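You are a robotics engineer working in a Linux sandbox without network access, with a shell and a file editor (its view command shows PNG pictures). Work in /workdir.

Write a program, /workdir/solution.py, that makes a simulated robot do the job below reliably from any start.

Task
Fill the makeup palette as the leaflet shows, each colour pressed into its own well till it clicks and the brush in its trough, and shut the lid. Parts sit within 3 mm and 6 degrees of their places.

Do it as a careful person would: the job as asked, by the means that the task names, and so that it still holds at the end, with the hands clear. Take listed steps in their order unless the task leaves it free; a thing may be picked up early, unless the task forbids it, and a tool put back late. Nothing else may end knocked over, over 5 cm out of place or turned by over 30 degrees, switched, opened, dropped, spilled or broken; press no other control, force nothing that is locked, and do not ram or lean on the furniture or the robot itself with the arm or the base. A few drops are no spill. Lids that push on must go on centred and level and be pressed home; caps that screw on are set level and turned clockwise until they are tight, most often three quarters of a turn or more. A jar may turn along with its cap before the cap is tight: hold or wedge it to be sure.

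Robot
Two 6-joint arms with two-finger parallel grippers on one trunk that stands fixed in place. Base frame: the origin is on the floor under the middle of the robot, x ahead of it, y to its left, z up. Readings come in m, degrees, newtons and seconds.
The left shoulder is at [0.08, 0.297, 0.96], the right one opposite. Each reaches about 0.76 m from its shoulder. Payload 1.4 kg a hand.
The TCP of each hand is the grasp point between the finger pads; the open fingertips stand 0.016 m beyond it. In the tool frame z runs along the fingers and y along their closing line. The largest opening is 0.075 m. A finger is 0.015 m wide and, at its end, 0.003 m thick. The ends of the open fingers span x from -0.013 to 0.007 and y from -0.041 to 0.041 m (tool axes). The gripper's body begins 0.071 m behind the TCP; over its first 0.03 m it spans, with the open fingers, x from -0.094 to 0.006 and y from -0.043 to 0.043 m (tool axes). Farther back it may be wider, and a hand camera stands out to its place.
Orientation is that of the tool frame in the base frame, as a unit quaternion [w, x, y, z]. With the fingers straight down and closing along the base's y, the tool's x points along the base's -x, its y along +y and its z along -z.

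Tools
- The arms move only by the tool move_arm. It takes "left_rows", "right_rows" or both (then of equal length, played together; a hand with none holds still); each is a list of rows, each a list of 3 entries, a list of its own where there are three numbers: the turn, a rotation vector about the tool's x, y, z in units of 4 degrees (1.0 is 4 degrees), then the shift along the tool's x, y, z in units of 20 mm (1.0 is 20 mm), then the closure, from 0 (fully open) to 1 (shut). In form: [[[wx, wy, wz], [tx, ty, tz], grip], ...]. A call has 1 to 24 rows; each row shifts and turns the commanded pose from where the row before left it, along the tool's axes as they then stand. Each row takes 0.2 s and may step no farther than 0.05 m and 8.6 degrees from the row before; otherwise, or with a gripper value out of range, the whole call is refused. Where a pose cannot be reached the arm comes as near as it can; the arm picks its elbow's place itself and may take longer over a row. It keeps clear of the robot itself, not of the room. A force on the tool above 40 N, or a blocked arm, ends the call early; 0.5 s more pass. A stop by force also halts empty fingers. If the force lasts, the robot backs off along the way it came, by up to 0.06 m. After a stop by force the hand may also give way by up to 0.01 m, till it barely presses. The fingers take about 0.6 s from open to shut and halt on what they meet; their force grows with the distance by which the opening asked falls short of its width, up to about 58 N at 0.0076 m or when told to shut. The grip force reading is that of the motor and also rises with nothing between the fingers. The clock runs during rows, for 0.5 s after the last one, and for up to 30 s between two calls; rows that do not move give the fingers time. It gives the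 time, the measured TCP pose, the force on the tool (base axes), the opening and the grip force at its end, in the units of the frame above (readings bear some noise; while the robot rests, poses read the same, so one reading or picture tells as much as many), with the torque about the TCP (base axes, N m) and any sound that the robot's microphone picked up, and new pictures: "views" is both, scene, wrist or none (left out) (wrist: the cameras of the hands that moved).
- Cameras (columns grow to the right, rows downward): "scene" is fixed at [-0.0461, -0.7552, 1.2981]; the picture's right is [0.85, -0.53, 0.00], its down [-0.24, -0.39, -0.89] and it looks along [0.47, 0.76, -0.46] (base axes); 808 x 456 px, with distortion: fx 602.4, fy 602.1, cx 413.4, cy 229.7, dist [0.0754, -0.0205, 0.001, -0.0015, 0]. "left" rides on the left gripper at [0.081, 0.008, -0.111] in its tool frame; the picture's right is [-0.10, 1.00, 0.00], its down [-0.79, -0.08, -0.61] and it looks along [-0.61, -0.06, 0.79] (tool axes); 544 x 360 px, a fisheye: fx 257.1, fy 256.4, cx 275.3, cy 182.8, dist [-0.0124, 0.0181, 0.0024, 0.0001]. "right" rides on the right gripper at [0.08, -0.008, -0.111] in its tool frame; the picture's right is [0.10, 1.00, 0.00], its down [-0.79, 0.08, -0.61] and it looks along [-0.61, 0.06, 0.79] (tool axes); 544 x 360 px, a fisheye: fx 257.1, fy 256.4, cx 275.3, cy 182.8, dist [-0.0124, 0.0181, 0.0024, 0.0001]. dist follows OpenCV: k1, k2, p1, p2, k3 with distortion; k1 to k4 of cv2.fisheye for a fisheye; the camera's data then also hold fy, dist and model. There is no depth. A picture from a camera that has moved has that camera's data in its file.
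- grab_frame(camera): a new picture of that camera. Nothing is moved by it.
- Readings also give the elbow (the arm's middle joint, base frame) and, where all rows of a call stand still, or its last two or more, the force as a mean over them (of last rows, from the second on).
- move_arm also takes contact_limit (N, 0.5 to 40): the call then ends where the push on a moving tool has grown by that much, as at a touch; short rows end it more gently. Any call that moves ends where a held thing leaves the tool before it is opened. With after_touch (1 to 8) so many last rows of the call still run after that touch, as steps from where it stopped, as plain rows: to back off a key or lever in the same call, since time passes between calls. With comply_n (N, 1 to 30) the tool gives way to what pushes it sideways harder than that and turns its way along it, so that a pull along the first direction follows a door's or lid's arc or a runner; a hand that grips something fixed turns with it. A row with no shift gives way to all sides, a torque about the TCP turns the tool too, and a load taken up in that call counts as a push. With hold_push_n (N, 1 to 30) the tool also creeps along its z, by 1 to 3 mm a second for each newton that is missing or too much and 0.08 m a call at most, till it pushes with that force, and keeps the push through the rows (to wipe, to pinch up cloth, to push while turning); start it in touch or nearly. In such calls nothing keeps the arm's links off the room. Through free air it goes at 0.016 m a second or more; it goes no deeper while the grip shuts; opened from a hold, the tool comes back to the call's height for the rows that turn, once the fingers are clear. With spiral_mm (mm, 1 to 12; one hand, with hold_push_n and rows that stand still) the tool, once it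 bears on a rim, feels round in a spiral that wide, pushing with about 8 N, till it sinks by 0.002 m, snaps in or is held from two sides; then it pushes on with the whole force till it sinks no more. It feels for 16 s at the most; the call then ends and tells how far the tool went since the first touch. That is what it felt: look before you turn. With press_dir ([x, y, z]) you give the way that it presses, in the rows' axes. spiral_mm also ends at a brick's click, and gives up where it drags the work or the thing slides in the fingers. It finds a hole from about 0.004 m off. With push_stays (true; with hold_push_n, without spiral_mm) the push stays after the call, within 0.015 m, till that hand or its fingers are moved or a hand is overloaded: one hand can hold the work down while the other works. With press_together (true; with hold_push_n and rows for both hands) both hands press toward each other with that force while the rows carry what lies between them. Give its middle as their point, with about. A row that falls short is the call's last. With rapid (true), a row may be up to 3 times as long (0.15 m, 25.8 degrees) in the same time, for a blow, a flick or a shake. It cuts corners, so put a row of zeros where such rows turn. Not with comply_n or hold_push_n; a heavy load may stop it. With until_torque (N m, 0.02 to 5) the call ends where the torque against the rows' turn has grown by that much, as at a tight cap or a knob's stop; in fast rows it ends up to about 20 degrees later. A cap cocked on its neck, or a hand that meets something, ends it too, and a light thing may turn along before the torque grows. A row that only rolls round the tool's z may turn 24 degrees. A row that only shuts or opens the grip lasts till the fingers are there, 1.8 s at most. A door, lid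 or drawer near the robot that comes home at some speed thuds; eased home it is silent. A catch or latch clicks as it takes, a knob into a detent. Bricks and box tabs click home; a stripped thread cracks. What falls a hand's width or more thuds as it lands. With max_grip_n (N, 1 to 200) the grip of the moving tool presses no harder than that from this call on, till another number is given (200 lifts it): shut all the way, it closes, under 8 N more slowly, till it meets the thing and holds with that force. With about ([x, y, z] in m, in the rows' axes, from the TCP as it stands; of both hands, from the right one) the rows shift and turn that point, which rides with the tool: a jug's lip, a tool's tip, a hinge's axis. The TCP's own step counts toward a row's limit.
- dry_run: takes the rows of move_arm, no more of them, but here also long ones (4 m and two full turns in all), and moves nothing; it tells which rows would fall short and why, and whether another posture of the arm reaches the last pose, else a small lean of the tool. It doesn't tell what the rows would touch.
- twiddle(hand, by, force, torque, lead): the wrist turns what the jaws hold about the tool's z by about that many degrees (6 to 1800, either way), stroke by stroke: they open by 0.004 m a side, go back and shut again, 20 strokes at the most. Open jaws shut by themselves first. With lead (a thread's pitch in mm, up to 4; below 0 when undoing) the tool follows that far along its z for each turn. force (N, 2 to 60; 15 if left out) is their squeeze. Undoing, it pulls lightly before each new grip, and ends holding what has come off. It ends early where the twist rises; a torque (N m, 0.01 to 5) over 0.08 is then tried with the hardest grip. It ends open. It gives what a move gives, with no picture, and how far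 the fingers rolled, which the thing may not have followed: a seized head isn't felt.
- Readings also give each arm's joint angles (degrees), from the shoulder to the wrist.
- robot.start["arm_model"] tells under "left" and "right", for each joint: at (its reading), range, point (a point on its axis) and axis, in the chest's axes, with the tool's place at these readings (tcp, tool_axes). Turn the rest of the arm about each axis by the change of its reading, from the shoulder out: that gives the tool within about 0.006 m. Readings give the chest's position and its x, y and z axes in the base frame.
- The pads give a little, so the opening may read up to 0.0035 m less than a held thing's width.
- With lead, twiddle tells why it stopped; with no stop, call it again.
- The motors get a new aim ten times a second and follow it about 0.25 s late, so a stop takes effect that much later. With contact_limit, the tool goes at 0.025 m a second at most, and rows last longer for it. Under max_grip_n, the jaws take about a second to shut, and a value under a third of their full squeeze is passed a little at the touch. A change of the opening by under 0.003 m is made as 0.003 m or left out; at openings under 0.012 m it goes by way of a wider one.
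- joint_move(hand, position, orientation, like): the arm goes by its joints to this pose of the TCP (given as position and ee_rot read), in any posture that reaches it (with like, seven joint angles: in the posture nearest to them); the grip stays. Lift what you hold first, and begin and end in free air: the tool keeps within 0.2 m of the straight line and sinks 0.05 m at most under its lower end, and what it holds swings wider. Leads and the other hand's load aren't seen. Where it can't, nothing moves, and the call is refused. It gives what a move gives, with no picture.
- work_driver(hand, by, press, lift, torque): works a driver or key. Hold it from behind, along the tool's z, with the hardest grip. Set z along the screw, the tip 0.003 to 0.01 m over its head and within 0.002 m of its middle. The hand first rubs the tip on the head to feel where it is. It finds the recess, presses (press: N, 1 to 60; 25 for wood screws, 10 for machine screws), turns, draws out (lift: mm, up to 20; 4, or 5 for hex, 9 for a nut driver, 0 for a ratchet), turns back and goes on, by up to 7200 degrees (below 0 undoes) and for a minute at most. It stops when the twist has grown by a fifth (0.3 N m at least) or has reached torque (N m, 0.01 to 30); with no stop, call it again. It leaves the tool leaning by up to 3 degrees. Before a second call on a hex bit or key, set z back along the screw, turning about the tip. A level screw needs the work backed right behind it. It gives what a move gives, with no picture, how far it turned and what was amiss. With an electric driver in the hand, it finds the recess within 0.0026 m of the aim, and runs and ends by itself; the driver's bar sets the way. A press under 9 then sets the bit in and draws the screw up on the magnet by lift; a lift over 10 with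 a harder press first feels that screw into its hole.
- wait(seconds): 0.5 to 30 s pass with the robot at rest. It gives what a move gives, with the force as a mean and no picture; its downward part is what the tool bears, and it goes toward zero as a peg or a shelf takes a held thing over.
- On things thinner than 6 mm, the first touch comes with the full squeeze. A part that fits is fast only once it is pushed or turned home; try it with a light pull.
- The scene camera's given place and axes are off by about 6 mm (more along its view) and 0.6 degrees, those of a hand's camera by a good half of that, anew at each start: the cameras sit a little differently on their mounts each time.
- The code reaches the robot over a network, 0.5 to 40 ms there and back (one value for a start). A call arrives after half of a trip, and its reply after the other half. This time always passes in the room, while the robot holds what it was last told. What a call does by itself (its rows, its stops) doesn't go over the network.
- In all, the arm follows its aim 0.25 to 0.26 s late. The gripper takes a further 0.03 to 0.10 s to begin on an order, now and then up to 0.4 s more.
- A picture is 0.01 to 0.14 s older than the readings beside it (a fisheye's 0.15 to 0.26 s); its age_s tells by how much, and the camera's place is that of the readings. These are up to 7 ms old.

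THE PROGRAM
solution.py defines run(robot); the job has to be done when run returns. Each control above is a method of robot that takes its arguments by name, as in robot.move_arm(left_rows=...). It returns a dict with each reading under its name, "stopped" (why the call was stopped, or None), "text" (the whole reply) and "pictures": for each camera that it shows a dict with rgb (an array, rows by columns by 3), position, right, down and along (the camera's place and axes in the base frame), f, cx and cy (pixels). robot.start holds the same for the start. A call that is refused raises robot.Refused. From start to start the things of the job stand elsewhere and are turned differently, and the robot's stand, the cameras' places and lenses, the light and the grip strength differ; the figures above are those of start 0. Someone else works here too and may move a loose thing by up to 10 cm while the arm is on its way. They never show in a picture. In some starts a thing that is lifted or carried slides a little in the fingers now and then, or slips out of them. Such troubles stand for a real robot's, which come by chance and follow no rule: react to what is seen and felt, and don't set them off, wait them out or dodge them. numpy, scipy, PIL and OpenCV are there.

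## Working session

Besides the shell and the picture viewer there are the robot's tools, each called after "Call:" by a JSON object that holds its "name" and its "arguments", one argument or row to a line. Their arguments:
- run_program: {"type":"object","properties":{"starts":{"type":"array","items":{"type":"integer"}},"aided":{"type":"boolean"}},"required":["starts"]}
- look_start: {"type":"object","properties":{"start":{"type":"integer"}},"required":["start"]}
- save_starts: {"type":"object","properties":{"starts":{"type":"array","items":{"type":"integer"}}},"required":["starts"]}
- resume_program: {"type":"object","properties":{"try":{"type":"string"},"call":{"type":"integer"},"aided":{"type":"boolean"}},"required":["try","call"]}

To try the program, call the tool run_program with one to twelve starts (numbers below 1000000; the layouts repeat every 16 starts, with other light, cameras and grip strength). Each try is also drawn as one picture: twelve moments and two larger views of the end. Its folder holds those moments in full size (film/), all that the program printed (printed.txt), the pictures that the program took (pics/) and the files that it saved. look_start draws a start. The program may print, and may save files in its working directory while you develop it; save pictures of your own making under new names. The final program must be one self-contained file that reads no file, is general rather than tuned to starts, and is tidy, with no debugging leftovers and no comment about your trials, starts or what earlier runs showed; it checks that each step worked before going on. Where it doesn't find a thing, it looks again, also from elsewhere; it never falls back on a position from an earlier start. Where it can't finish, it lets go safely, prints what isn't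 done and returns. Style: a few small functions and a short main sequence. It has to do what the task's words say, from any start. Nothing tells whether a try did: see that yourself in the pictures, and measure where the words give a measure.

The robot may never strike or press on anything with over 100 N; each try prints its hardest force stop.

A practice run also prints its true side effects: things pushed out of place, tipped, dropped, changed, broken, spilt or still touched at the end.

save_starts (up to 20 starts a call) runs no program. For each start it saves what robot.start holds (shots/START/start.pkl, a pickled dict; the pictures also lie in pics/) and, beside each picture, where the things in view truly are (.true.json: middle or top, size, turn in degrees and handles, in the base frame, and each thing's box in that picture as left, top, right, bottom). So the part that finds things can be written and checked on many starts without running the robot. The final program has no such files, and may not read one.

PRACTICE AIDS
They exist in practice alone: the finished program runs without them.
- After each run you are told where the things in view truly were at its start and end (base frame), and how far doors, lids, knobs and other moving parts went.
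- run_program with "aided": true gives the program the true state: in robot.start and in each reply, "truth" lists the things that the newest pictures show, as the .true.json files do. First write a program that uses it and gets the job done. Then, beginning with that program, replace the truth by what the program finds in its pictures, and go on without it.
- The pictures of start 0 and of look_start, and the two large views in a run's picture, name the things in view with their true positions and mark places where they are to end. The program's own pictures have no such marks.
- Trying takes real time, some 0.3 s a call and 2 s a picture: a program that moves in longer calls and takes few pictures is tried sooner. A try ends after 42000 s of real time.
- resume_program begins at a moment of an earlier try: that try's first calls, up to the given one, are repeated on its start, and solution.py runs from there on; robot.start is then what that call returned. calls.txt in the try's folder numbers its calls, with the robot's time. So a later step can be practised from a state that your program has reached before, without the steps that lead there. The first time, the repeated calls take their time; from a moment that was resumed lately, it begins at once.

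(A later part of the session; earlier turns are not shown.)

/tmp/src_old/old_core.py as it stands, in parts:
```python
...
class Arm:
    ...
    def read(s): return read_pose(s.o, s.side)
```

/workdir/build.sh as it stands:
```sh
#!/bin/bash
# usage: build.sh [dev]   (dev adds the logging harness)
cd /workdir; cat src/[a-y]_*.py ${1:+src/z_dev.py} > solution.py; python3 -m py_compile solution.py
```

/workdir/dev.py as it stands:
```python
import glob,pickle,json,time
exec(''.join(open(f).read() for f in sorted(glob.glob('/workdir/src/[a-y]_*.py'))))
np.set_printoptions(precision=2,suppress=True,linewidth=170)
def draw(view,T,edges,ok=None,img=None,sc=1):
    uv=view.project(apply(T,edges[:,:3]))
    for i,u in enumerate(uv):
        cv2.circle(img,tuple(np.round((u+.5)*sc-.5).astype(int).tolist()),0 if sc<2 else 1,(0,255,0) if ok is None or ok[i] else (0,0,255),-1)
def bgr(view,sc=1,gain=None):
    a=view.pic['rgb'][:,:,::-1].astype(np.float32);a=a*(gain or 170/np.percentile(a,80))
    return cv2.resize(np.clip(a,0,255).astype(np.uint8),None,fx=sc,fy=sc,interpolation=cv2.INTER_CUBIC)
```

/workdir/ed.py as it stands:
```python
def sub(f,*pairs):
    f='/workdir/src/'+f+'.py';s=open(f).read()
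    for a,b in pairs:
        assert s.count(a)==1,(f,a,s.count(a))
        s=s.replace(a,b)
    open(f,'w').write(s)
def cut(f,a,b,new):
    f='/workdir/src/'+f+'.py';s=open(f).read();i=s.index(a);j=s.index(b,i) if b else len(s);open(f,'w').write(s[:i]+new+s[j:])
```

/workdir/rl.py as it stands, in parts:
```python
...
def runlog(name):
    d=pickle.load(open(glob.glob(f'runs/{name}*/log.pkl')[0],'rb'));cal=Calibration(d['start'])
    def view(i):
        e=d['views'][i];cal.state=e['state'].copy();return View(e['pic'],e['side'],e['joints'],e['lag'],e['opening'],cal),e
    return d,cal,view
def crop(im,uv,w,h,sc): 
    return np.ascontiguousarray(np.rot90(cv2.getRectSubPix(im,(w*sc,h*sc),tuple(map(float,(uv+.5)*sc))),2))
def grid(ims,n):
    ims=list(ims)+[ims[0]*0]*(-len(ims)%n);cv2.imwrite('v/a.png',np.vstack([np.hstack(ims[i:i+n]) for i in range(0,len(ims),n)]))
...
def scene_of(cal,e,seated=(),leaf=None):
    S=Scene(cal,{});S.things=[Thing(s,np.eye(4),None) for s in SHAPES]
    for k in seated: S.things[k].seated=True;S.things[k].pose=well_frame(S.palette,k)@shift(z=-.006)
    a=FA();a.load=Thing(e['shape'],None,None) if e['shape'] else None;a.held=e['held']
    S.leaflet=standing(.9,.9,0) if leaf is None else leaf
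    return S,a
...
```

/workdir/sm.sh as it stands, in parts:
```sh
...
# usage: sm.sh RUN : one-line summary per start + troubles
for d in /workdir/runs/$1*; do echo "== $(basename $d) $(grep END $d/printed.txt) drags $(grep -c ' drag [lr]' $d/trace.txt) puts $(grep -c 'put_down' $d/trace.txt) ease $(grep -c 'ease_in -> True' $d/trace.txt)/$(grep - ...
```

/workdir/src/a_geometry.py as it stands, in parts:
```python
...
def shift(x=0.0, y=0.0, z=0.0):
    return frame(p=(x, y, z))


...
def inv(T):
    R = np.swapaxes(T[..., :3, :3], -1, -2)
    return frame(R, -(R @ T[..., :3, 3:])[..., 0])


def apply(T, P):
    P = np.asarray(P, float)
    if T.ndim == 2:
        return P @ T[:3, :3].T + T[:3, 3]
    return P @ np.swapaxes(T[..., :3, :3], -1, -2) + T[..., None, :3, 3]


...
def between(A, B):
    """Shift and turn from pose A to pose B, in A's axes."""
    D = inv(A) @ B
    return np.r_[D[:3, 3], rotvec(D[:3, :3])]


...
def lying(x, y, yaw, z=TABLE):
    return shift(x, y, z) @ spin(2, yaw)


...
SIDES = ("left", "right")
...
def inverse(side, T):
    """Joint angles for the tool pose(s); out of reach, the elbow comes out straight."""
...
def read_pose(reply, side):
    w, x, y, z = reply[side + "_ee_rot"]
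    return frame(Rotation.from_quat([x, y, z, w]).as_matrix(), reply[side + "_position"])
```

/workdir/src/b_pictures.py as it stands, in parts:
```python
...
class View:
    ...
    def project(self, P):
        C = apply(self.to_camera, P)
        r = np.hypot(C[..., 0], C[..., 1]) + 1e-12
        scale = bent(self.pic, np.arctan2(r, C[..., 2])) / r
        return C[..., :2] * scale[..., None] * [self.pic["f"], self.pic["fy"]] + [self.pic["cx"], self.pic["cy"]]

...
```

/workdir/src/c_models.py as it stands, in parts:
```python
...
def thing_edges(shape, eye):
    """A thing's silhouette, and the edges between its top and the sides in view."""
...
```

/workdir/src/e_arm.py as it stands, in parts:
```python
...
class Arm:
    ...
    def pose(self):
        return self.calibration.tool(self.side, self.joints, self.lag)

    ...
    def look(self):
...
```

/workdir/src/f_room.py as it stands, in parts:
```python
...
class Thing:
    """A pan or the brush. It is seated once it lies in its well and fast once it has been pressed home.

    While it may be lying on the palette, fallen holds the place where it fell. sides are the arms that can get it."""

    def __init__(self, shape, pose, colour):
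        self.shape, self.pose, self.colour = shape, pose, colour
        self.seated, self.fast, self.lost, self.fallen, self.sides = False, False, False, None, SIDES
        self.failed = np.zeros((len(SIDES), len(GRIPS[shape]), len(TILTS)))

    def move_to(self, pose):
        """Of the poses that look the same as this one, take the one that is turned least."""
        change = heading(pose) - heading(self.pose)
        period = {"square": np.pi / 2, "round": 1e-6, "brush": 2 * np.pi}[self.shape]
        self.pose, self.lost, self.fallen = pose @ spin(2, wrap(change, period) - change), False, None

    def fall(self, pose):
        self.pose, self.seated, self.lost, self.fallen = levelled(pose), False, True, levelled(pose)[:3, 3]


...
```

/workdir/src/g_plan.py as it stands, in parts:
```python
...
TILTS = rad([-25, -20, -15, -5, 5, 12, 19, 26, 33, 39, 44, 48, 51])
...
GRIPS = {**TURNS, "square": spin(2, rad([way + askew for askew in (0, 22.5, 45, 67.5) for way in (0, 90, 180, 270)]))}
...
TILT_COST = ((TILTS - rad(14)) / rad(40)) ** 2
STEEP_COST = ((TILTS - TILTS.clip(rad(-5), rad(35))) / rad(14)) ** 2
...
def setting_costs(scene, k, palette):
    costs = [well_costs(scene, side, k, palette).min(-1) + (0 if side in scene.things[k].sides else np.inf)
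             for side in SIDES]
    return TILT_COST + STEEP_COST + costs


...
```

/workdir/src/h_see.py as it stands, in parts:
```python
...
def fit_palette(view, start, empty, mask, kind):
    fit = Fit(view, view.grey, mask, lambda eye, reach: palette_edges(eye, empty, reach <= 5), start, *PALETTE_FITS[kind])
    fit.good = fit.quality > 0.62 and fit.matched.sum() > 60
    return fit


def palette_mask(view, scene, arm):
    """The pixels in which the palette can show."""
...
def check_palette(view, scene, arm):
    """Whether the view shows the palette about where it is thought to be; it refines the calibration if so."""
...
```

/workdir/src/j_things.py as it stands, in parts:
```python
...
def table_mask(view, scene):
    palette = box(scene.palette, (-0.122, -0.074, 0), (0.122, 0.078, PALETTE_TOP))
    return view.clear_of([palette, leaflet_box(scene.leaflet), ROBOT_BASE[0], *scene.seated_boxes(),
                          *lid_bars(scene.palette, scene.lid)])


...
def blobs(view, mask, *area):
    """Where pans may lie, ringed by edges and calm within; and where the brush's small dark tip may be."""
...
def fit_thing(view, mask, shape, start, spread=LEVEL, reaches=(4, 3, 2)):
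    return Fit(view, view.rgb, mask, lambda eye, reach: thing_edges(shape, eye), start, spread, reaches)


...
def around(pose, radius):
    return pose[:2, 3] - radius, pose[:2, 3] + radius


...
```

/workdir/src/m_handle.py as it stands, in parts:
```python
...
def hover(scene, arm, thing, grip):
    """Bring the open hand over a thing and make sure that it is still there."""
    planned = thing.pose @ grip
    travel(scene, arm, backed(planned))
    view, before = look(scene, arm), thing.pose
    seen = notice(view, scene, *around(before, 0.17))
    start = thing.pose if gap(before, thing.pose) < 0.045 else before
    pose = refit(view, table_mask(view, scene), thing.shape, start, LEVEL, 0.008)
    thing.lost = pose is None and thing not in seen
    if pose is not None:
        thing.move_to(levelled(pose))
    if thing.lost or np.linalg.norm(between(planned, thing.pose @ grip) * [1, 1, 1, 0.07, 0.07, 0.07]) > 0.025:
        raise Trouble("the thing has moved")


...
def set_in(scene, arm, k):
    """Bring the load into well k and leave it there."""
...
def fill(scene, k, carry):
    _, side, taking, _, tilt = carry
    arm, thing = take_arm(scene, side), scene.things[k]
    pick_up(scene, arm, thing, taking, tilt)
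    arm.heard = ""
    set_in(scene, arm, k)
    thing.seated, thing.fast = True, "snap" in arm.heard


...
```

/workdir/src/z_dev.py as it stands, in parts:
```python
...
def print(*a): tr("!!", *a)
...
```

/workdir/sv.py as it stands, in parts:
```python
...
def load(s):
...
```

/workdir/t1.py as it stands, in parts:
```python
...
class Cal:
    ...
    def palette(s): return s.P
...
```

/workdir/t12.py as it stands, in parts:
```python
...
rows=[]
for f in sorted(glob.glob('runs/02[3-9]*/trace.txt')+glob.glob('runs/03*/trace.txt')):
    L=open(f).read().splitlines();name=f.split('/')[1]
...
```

View /workdir/v/a.png

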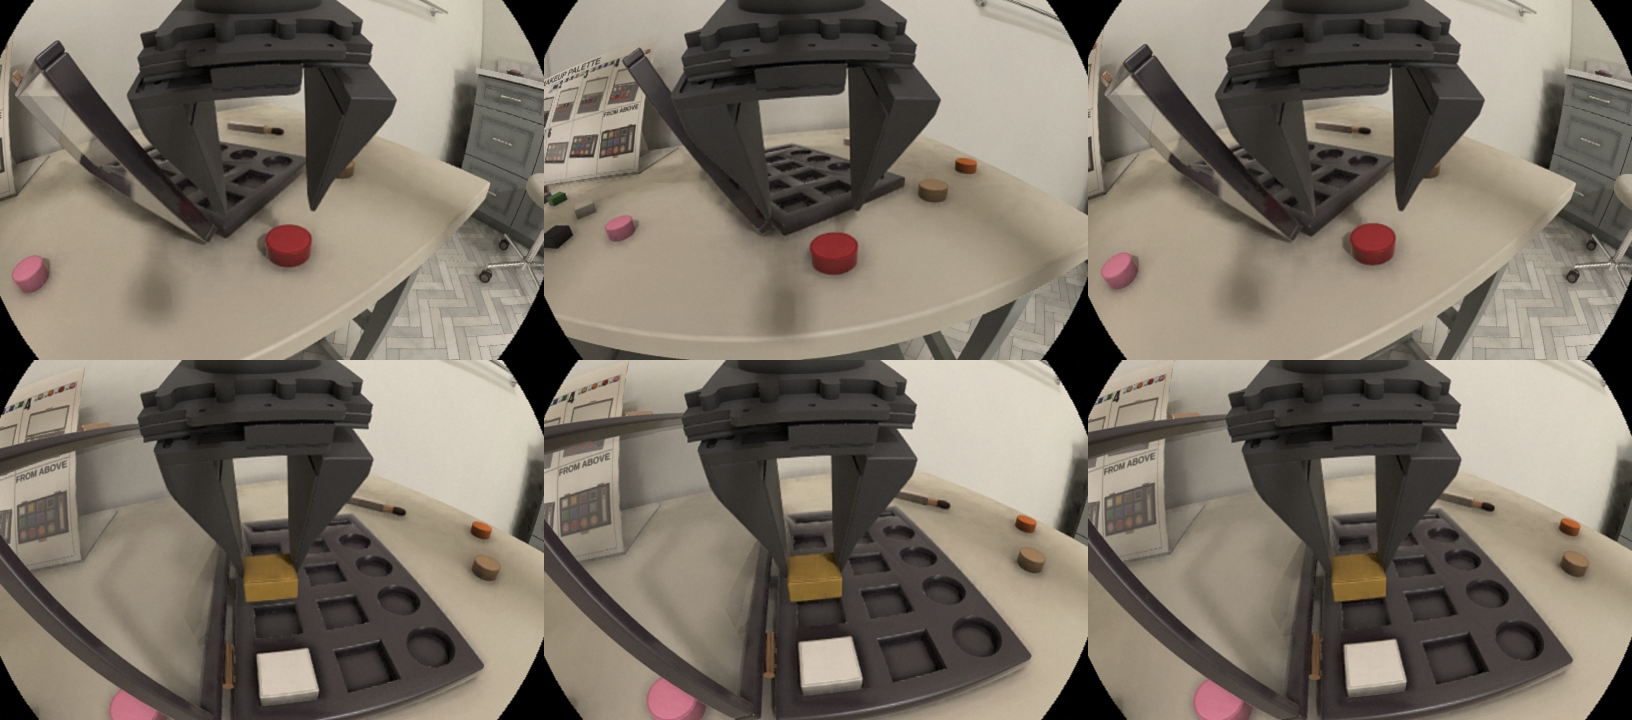

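```bash
cd /workdir && export OMP_NUM_THREADS=1 OPENBLAS_NUM_THREADS=1; cat src/b_pictures.py | sed -n '60,165p'; cat > /tmp/q.py <<'E'
from rl import *
d,cal,view=runlog('032_start117');ims=[]
for i in (23,25):
    v,e=view(i);S,a=scene_of(cal,e);mask=table_mask(v,S);P=lying(.417,-.154,0)
    im=bgr(v,3);E=thing_edges('round',apply(inv(P),v.eye));draw(v,P,E,img=im,sc=3)
    fs=[fit_thing(v,mask,'round',shift(x,y)@P) for x in np.arange(-.024,.025,.004) for y in np.arange(-.024,.025,.004)]
    f=max(fs,key=lambda f:f.merit*min(f.seen.mean(),.6));print(f.quality,f.seen.mean(),f.pose[:3,3]*1000,S.palette[:3,3]*1000,[t['centre'] for t in e['truth'] if 'makeup' in t['name']])
    draw(v,f.pose,E,ok=np.zeros(len(E)),img=im,sc=3)
    im[cv2.resize(mask.astype(np.uint8),None,fx=3,fy=3,interpolation=0)==0]//=2
    ims.append(crop(im,v.project(P[:3,3]),200,140,3))
    print([b[:3] for b in blobs(v,mask,*around(P,.17))][0])
grid(ims,2)
E
python /tmp/q.py
```

```text
        scale = bent(self.pic, np.arctan2(r, C[..., 2])) / r
        return C[..., :2] * scale[..., None] * [self.pic["f"], self.pic["fy"]] + [self.pic["cx"], self.pic["cy"]]

    def clear_of(self, boxes):
        """Mask of the pixels that show neither the hand nor any of the boxes."""
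        return self.open & ~blocked(self.eye, self.rays @ self.camera[:3, :3].T, boxes)

    def cover(self, bodies, margin=0):
        """Mask of the pixels that convex bodies, given by their corners, take up."""
        mask = np.zeros(self.grey.shape, np.uint8)
        for P in bodies:
            hull = cv2.convexHull(np.clip(self.project(P), -2000, 2000).astype(np.float32))
            cv2.fillConvexPoly(mask, np.round(hull).astype(np.int32), 1)
        return cv2.dilate(mask, cv2.getStructuringElement(cv2.MORPH_ELLIPSE, (2 * margin + 1,) * 2)) > 0


def sample(image, uv):
    flat = uv.reshape(-1, 2).astype(np.float32)
    grid = np.pad(flat, ((0, -len(flat) % 512), (0, 0))).reshape(-1, 512, 2)
    values = cv2.remap(image, grid, None, cv2.INTER_LINEAR, borderMode=cv2.BORDER_REPLICATE)
    return values.reshape((-1,) + image.shape[2:])[:len(flat)].reshape(uv.shape[:-1] + image.shape[2:])


def within(mask, uv):
    u, v = np.round(uv[..., 0]).astype(int), np.round(uv[..., 1]).astype(int)
    h, w = mask.shape
    return (u > 1) & (u < w - 2) & (v > 1) & (v < h - 2) & mask[v.clip(0, h - 1), u.clip(0, w - 1)]


def edge(a, b, outward, count):
    """Rows of (point, direction, outward normal) along a straight edge."""
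    a, b = np.array(a, float), np.array(b, float)
    P = a + ((np.arange(count) + 0.5) / count)[:, None] * (b - a)
    return np.hstack([P, np.tile(unit(b - a), (count, 1)), np.tile(outward, (count, 1))])


def rectangle(hx, hy, z, nx, ny, trim=0.0015):
    return np.vstack([edge((s * hx, trim - hy, z), (s * hx, hy - trim, z), (s, 0, 0), ny) for s in (1, -1)] +
                     [edge((trim - hx, s * hy, z), (hx - trim, s * hy, z), (0, s, 0), nx) for s in (1, -1)])


def circle(radius, z, count):
    a = (np.arange(count) + 0.5) * 2 * np.pi / count
    c, s, o = np.cos(a), np.sin(a), np.zeros(count)
    return np.c_[radius * c, radius * s, o + z, -s, c, o, c, s, o]


def facing(edges, eye):
    return ((eye - edges[:, :3]) * edges[:, 6:9]).sum(1) > 0


def edges_in_picture(view, T, edges):
    """Pixels, outward normals and tangents of a model's edges at the pose T."""
    uv, along, out = (view.project(apply(T, edges[:, :3] + 1e-4 * d)) for d in (0, edges[:, 3:6], edges[:, 6:9]))
    tangent = unit(along - uv)
    normal = tangent[..., ::-1] * [1, -1]
    return uv, normal * np.sign(((out - uv) * normal).sum(-1, keepdims=True)), tangent


def nearest_steps(image, uv, normal, tangent, reach):
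    """Offset and contrast of the clearest step near each pixel: to lighter in a grey image, any in a colour one."""
    s = np.arange(-reach - 1, reach + 1.01, 0.5)
    line = uv[:, None] + s[None, :, None] * normal[:, None]
    profile = sum(sample(image, line + k * tangent[:, None]) for k in (-1.2, 0, 1.2)) / 3
    step = (profile[:, 2:] - profile[:, :-2]) / (profile.mean(1, keepdims=True) + 12)
    step = np.sqrt((step ** 2).mean(2)) if image.ndim == 3 else step
    peak = (step[:, 1:-1] >= step[:, :-2]) & (step[:, 1:-1] > step[:, 2:])
    score = np.where(peak, step[:, 1:-1], 0) * np.exp(-0.5 * (s[2:-2] / reach) ** 2)
    i = score.argmax(1) + 1
    a, b, c = (step[np.arange(len(i)), i + k] for k in (-1, 0, 1))
    offset = s[i + 1] + 0.25 * np.clip((a - c) / np.minimum(a - 2 * b + c, -1e-6), -1, 1)
    return offset, np.where(score.max(1) > 0, b, 0)


class Fit:
    """Pose of an edge model in a view. model(eye, reach) gives its edges; spread is the doubt about the start."""

    def __init__(self, view, image, mask, model, start, spread, reaches):
        prior = np.diag((0.5 / np.asarray(spread)) ** 2)
        self.view, self.pose = view, start
        for reach in reaches:
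            edges = model(apply(inv(self.pose), view.eye), reach)
            uv, normal, tangent = edges_in_picture(view, self.pose, edges)
            seen = within(mask, uv)
            offset, contrast = nearest_steps(image, uv, normal, tangent, reach)
            found, trust = uv + offset[:, None] * normal, seen * np.clip(contrast / 0.04, 0, 1) ** 2
            for k in range(3):
                poses = self.pose @ SMALL_MOVES
                pixels = view.project(apply(poses, edges[:, :3]))
                miss = ((found - pixels[0]) * normal).sum(1)
                J = ((pixels[1:] - pixels[0]) * normal).sum(2) / 1e-5
                weighted = J * trust / (1 + (miss * (1.5 + k) / reach) ** 2)
                self.information = weighted @ J.T
                pull = weighted @ miss - prior @ between(start, self.pose)
                self.pose = nudge(self.pose, np.linalg.solve(self.information + prior, pull))
        self.edges, self.seen, self.in_camera = edges, seen, view.to_camera @ self.pose
        self.matched = seen & (trust > 0.25) & (np.abs(miss) < 1)
        self.quality = self.matched.sum() / max(seen.sum(), 1)
        self.merit = np.sqrt(contrast[self.matched].clip(0, 0.15)).sum() / max(seen.sum(), 1)


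SMALL_MOVES = np.array([np.eye(4)] + [nudge(np.eye(4), 1e-5 * d) for d in np.eye(6)])

0.574468085106383 1.0 [ 427.24 -175.82  742.07] [ 587.93 -126.83  740.  ] [[0.584, -0.132, 0.746]]
[[ 0.43 -0.18  0.75]
 [ 0.57 -0.24  0.75]
 [ 0.35 -0.18  0.75]]
0.46808510638297873 1.0 [ 434.97 -170.99  741.68] [ 588.37 -126.46  740.  ] [[0.584, -0.131, 0.746]]
[[ 0.44 -0.17  0.75]
 [ 0.5  -0.29  0.75]
 [ 0.53 -0.31  0.75]]
```

View /workdir/v/a.png

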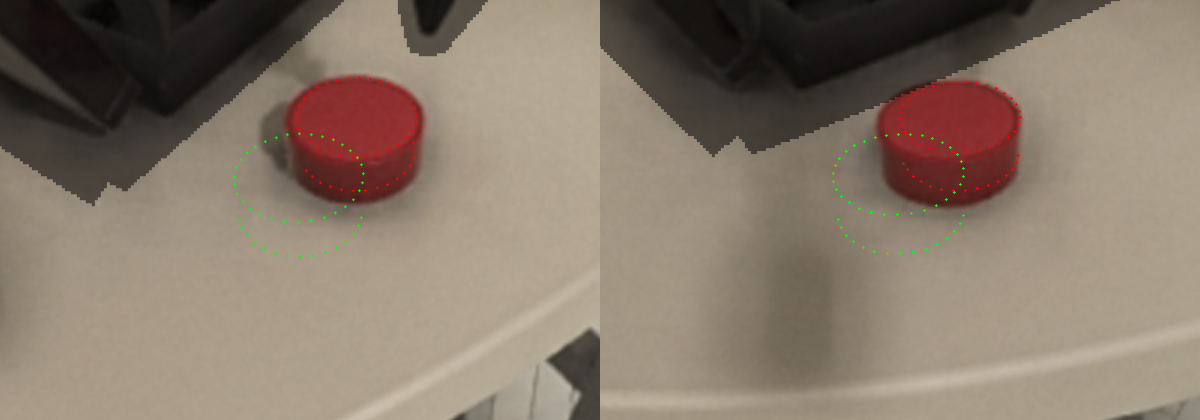

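```bash
cd /workdir && export OMP_NUM_THREADS=1 OPENBLAS_NUM_THREADS=1; cat > /tmp/q.py <<'E'
from rl import *
d,cal,view=runlog('032_start117')
for i in (21,23,25,27):
    v,e=view(i);S,a=scene_of(cal,e)
    m=palette_mask(v,S,a)
    for kind in ('close','level','wide'):
        f=fit_palette(v,S.palette,S.empty,m,kind);print(i,kind,'%.2f'%f.quality,f.matched.sum(),between(S.palette,f.pose)*[1000,1000,1000,57,57,57])
E
python /tmp/q.py; cat > t14.py <<'E'
from rl import *
import re
R=[]
for f in sorted(glob.glob('runs/02[6-9]*/trace.txt')+glob.glob('runs/0[3-9]*/trace.txt')):
    L=open(f).read().splitlines();d=pickle.load(open(f.replace('trace.txt','log.pkl'),'rb'))
    for l in L:
        w=l.split()
        if len(w)>5 and w[2]=='fill': k,c,side,tilt=int(w[3]),float(w[4]),w[5],float(w[6]);n=0
        if 'ease_in ->' in l:
            o=d['log'][int(w[1])-1]['o'];q=np.degrees(inverse(side,read_pose(o,side)));R.append((w[4]=='True',k,tilt,n,*q));n+=1
R=np.array(R);np.save('/tmp/ease.npy',R);F=R[R[:,3]==0]
def tab(name,x,bins):
    print(name,' '.join('[%g,%g):%d/%d'%(a,b,F[(x>=a)&(x<b),0].sum(),((x>=a)&(x<b)).sum()) for a,b in zip(bins,bins[1:])))
tab('J3',F[:,6],[-70,-52,-46,-40,-34,-28,-20,0,30,90]);tab('tilt',F[:,2],[-30,0,10,15,22,30,36,41,60]);tab('k',F[:,1],[0,4,8,12,13]);tab('J5',abs(F[:,8]),[0,5,10,20,30,60]);tab('J6',abs(F[:,9]),[0,20,45,70,120])
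E
python t14.py
```

```text
21 close 0.18 32 [ 0.71  6.04  0.67 -0.16  0.16  0.54]
21 level 0.74 96 [-11.27  -2.51  15.17   0.27   0.2    0.51]
21 wide 0.29 56 [-23.16  31.03  13.27   2.23  -5.29   2.94]
23 close 0.26 54 [ 2.52  1.95 -0.75  1.22 -0.19  0.28]
23 level 0.70 146 [-7.19 -6.73 17.21 -0.7  -0.17  0.21]
23 wide 0.64 135 [-6.09 -8.71 16.85 -0.05 -0.53  1.19]
25 close 0.25 63 [ 1.8   0.98 -1.31  1.28 -1.18  0.96]
25 level 0.84 208 [-7.96 -5.63 18.56 -0.81 -0.12 -0.06]
25 wide 0.85 211 [-8.34 -5.41 18.71 -0.84 -0.07 -0.12]
27 close 0.22 47 [ 3.49  3.2  -1.01 -1.6   0.4   2.52]
27 level 0.67 144 [-8.69 -5.94 16.8  -0.44 -0.11  0.18]
27 wide 0.66 140 [-8.95 -5.54 16.96 -0.51 -0.07  0.13]
J3 [-70,-52):2/2 [-52,-46):15/20 [-46,-40):29/37 [-40,-34):48/52 [-34,-28):63/67 [-28,-20):71/76 [-20,0):118/127 [0,30):103/105 [30,90):17/17
tilt [-30,0):6/6 [0,10):10/11 [10,15):151/156 [15,22):67/72 [22,30):149/155 [30,36):47/58 [36,41):31/39 [41,60):5/6
k [0,4):152/172 [4,8):147/154 [8,12):136/144 [12,13):31/33
J5 [0,5):130/138 [5,10):101/107 [10,20):170/183 [20,30):33/39 [30,60):32/36
J6 [0,20):155/167 [20,45):203/219 [45,70):78/87 [70,120):30/30
```

```bash
cd /workdir && export OMP_NUM_THREADS=1 OPENBLAS_NUM_THREADS=1; awk '$1<500' runs/032_start117/trace.txt | cut -c1-110 | grep -E 'check_pal|feel|touch|pick_up [0-9]|drag [lr]|tour' | tr -s ' ' | head -40; cat > /tmp/q.py <<'E'
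from rl import *
d,cal,view=runlog('032_start117');n=len(cal.ARM_SPREAD)
for i in (9,10,15,16,17,18,19,20,21,22,23,31,40,50,60,70,len(d['views'])-1):
    e=d['views'][i];print(i,e['side'][0],np.degrees(e['state'][:6]),e['state'][7:11]*10,e['state'][18:21]*1000,'|',np.degrees(e['state'][n:n+6]))
E
python /tmp/q.py
```

```text
 3.7 2 tour
 34.7 25 drag right (0.645,-0.055,71) (0.577,-0.147,2)
 70.6 28 check_palette -> True surprise 4.33 [ 0. -9.5 0.4]
 76.5 33 touch -> 7.00 err [ 4. -1.7 -0.1] F 3.00
 111.3 63 tour
 173.2 88 pick_up 9 (0.416,-0.157,0) 13
 189.7 95 check_palette -> True surprise 6.85 [5.9 2.7 1. ]
 211.8 96 pick_up 9 (0.418,-0.153,0) 15
 230.8 104 check_palette -> True surprise 3.48 [6. 2. 1.]
 250.6 105 pick_up 9 (0.417,-0.154,0) 0
 268.9 113 check_palette -> True surprise 1.28 [6.8 2.2 1. ]
 290.9 114 pick_up 9 (0.418,-0.154,0) 15
 307.6 121 check_palette -> True surprise 4.45 [6.5 2.2 1. ]
 327.5 122 pick_up 9 (0.419,-0.154,0) 13
 343.6 129 check_palette -> True surprise 0.68 [6.5 2.3 1. ]
 367.5 130 pick_up 9 (0.417,-0.155,0) 14
 383.9 137 check_palette -> True surprise 2.27 [6.6 2.3 0.9]
 383.9 137 pick_up 9 (0.419,-0.155,0) 2
 410.2 144 touch -> 4.00 err [ 0.8 -1.7 1. ] F 6.70
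 410.2 144 feel -> True 0.43
 434.4 158 touch -> 16.00 err [4.7 7.3 1.4] F 4.60
 434.4 158 feel -> True 0.54
 438.0 161 drag right (0.589,-0.126,29) (0.543,-0.126,-43)
 446.9 165 check_palette -> True surprise 1.82 [7.1 2.4 1. ]
 453.1 171 touch -> 7.00 err [-0.1 1.7 -0.3] F 3.20
 466.5 181 tour
9 r [0. 0. 0. 0. 0. 0.] [0. 0. 0. 0.] [0. 0. 0.] | [0. 0. 0. 0. 0. 0.]
10 r [0. 0. 0. 0. 0. 0.] [0. 0. 0. 0.] [0. 0. 0.] | [ 0.   -0.14 -0.74 -0.5  -1.19  0.3 ]
15 l [0. 0. 0. 0. 0. 0.] [0. 0. 0. 0.] [0. 0. 0.] | [ 0.    0.34 -2.06 -0.03 -1.35  0.41]
16 r [0. 0. 0. 0. 0. 0.] [0. 0. 0. 0.] [0. 0. 0.] | [ 0.    0.34 -2.06 -0.03 -1.35  0.41]
17 r [0. 0. 0. 0. 0. 0.] [0. 0. 0. 0.] [0. 0. 0.] | [ 0.    0.34 -2.05 -0.03 -1.36  0.4 ]
18 r [0. 0. 0. 0. 0. 0.] [0. 0. 0. 0.] [0. 0. 0.] | [ 0.    0.34 -2.05 -0.04 -1.37  0.39]
19 r [0. 0. 0. 0. 0. 0.] [0. 0. 0. 0.] [0. 0. 0.] | [ 0.    0.34 -2.04 -0.03 -1.37  0.4 ]
20 r [0. 0. 0. 0. 0. 0.] [0. 0. 0. 0.] [0. 0. 0.] | [ 0.    0.34 -2.04 -0.03 -1.37  0.4 ]
21 l [-0.15 -0.37 -1.92  2.42 -0.02  2.15] [-0.01 -0.02  0.02  0.  ] [-0.59 -0.36 -0.59] | [ 0.98 -0.27 -1.33 -0.4  -1.3   0.2 ]
22 r [-0.15 -0.38 -1.92  2.43 -0.03  2.14] [-0.01 -0.02  0.02  0.  ] [-0.59 -0.36 -0.59] | [ 0.98 -0.27 -1.33 -0.4  -1.3   0.2 ]
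23 l [-0.2  -0.36 -1.93  2.42 -0.05  2.12] [-0.01 -0.02  0.02  0.  ] [-0.59 -0.4  -0.59] | [ 0.99 -0.4  -1.03 -0.6  -1.3   0.11]
31 l [-0.1  -0.28 -2.07  2.44 -0.06  1.97] [-0.01 -0.02  0.02  0.  ] [-0.66 -0.31 -0.61] | [ 1.03 -0.58 -0.48 -0.99 -1.25  0.12]
40 l [-0.06 -0.23 -2.15  2.45 -0.06  1.93] [-0.01 -0.02  0.02  0.  ] [-0.7  -0.27 -0.62] | [ 1.05 -0.43 -0.7  -0.96 -1.24  0.15]
50 l [ 0.41  0.22 -2.1   0.83 -1.16  0.9 ] [ 0.31 -0.    0.17  0.03] [ 0.53  1.69 -1.84] | [ 0.29 -0.68 -0.45 -1.05 -1.31  0.19]
60 l [ 0.61 -0.08 -1.77  0.58 -1.17  0.59] [ 0.4   0.01  0.16 -0.08] [ 0.72  1.09 -2.24] | [ 0.34 -0.69 -0.43 -1.05 -1.31  0.15]
70 l [ 0.7  -0.52 -1.14  0.31 -1.11  0.54] [ 0.42 -0.01  0.06 -0.22] [ 1.27  0.85 -2.32] | [ 0.47 -0.69 -0.43 -1.05 -1.31  0.13]
127 r [ 0.95 -1.15 -0.52  0.01 -1.27  0.36] [ 0.49  0.05  0.1  -0.44] [ 0.24  1.51 -0.88] | [ 0.55 -0.71 -0.3  -1.08 -1.32  0.24]
```

```bash
cd /workdir && grep -h 'check_palette -> False' runs/02[6-9]*/trace.txt runs/03*/trace.txt | awk '$7>40' | tr -s ' ' | head; grep -h 'feel -> False' runs/02[6-9]*/trace.txt runs/03*/trace.txt | wc -l;  grep -h 'feel -> ' runs/02[6-9]*/trace.txt runs/03*/trace.txt | awk '{n++; if($6>9)a++; if($6>20)b++} END{print n,a,b}'; grep -B7 'palette has moved' runs/032*/trace.txt | grep -E 'check_pal|pinch|Trouble|set_in|drag' | cut -c6-130 | tr -s ' '
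```

```text
 430.1 269 check_palette -> False surprise 210.67 [11.2 8.5 -0.4]
 491.3 296 check_palette -> False surprise 215.29 [11.2 9.6 -0.5]
 546.9 323 check_palette -> False surprise 225.89 [11.2 9.1 -0.3]
 607.0 350 check_palette -> False surprise 223.03 [11.2 9.1 -0.5]
 671.6 378 check_palette -> False surprise 223.68 [11.4 8.9 -0.5]
 726.1 405 check_palette -> False surprise 224.12 [11.4 8.6 -0.4]
 787.4 433 check_palette -> False surprise 227.05 [10.7 9.4 -0.3]
 851.2 460 check_palette -> False surprise 226.29 [11.5 8.9 -0.3]
 913.3 487 check_palette -> False surprise 226.82 [ 9.8 8.6 -0.2]
 974.9 515 check_palette -> False surprise 233.20 [ 7.9 8.5 -0.2]
1
1105 15 3
032_start133/trace.txt- 186.7 81 pinch -> 14.60 [648.4 -78.2 749.9]
032_start133/trace.txt- 192.4 86 pinch -> 14.80 [640.5 -88.8 747.7]
032_start133/trace.txt- 197.4 91 pinch -> 14.90 [ 628.1 -111.9 747.7]
032_start133/trace.txt- 203.4 96 pinch -> 14.80 [ 613.8 -133.6 747.7]
032_start133/trace.txt- 209.9 101 pinch -> 14.80 [ 599.6 -152.5 747.6]
032_start133/trace.txt- 216.1 106 check_palette -> False surprise 16.03 [15.5 0.1 -8.2]
032_start133/trace.txt: 216.1 106 !! Trouble: the palette has moved
032_start149/trace.txt- 333.6 190 set_in 1
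032_start149/trace.txt- 341.8 193 check_palette -> False surprise 24.79 [ 8.7 3.7 -0.1]
032_start149/trace.txt: 341.8 193 !! Trouble: the palette has moved
032_start165/trace.txt-1146.4 809 set_in 9
032_start165/trace.txt-1151.6 811 check_palette -> False surprise 9.07 [ 7.6 4.2 -0.4]
032_start165/trace.txt:1151.6 811 !! Trouble: the palette has moved
```

```bash
cd /workdir && cat > /tmp/e.py <<'E'
from ed import *
sub('m_handle',('''    view, before = look(scene, arm), thing.pose
''','''    view, before = look(scene, arm), thing.pose
    check_palette(view, scene, arm)
'''),
('''    arm.heard = ""
    set_in(scene, arm, k)
''','''    arm.heard = ""
    thing.jammed[SIDES.index(side)] += 0.4 + 0.4 * (TILTS == TILTS[tilt])
    set_in(scene, arm, k)
'''))
sub('f_room',('''        self.failed = np.zeros((len(SIDES), len(GRIPS[shape]), len(TILTS)))
''','''        self.failed, self.jammed = (np.zeros((len(SIDES), ways, len(TILTS))) for ways in (len(GRIPS[shape]), 1))
'''),
('''    While it may be lying on the palette, fallen holds the place where it fell. sides are the arms that can get it."""
''','''    While it may be lying on the palette, fallen holds the place where it fell. sides are the arms that can get it.
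    failed and jammed weigh against the grips that have been tried for taking it and for setting it in."""
'''))
sub('g_plan',('    return TILT_COST + STEEP_COST + costs\n','    return TILT_COST + STEEP_COST + scene.things[k].jammed + costs\n'))
E
python /tmp/e.py && python lint.py && ./build.sh dev
```

```text
unused: {'well_rim', 'hold'}
unused attrs: {'edges'}
long lines: [] lines 2197
```

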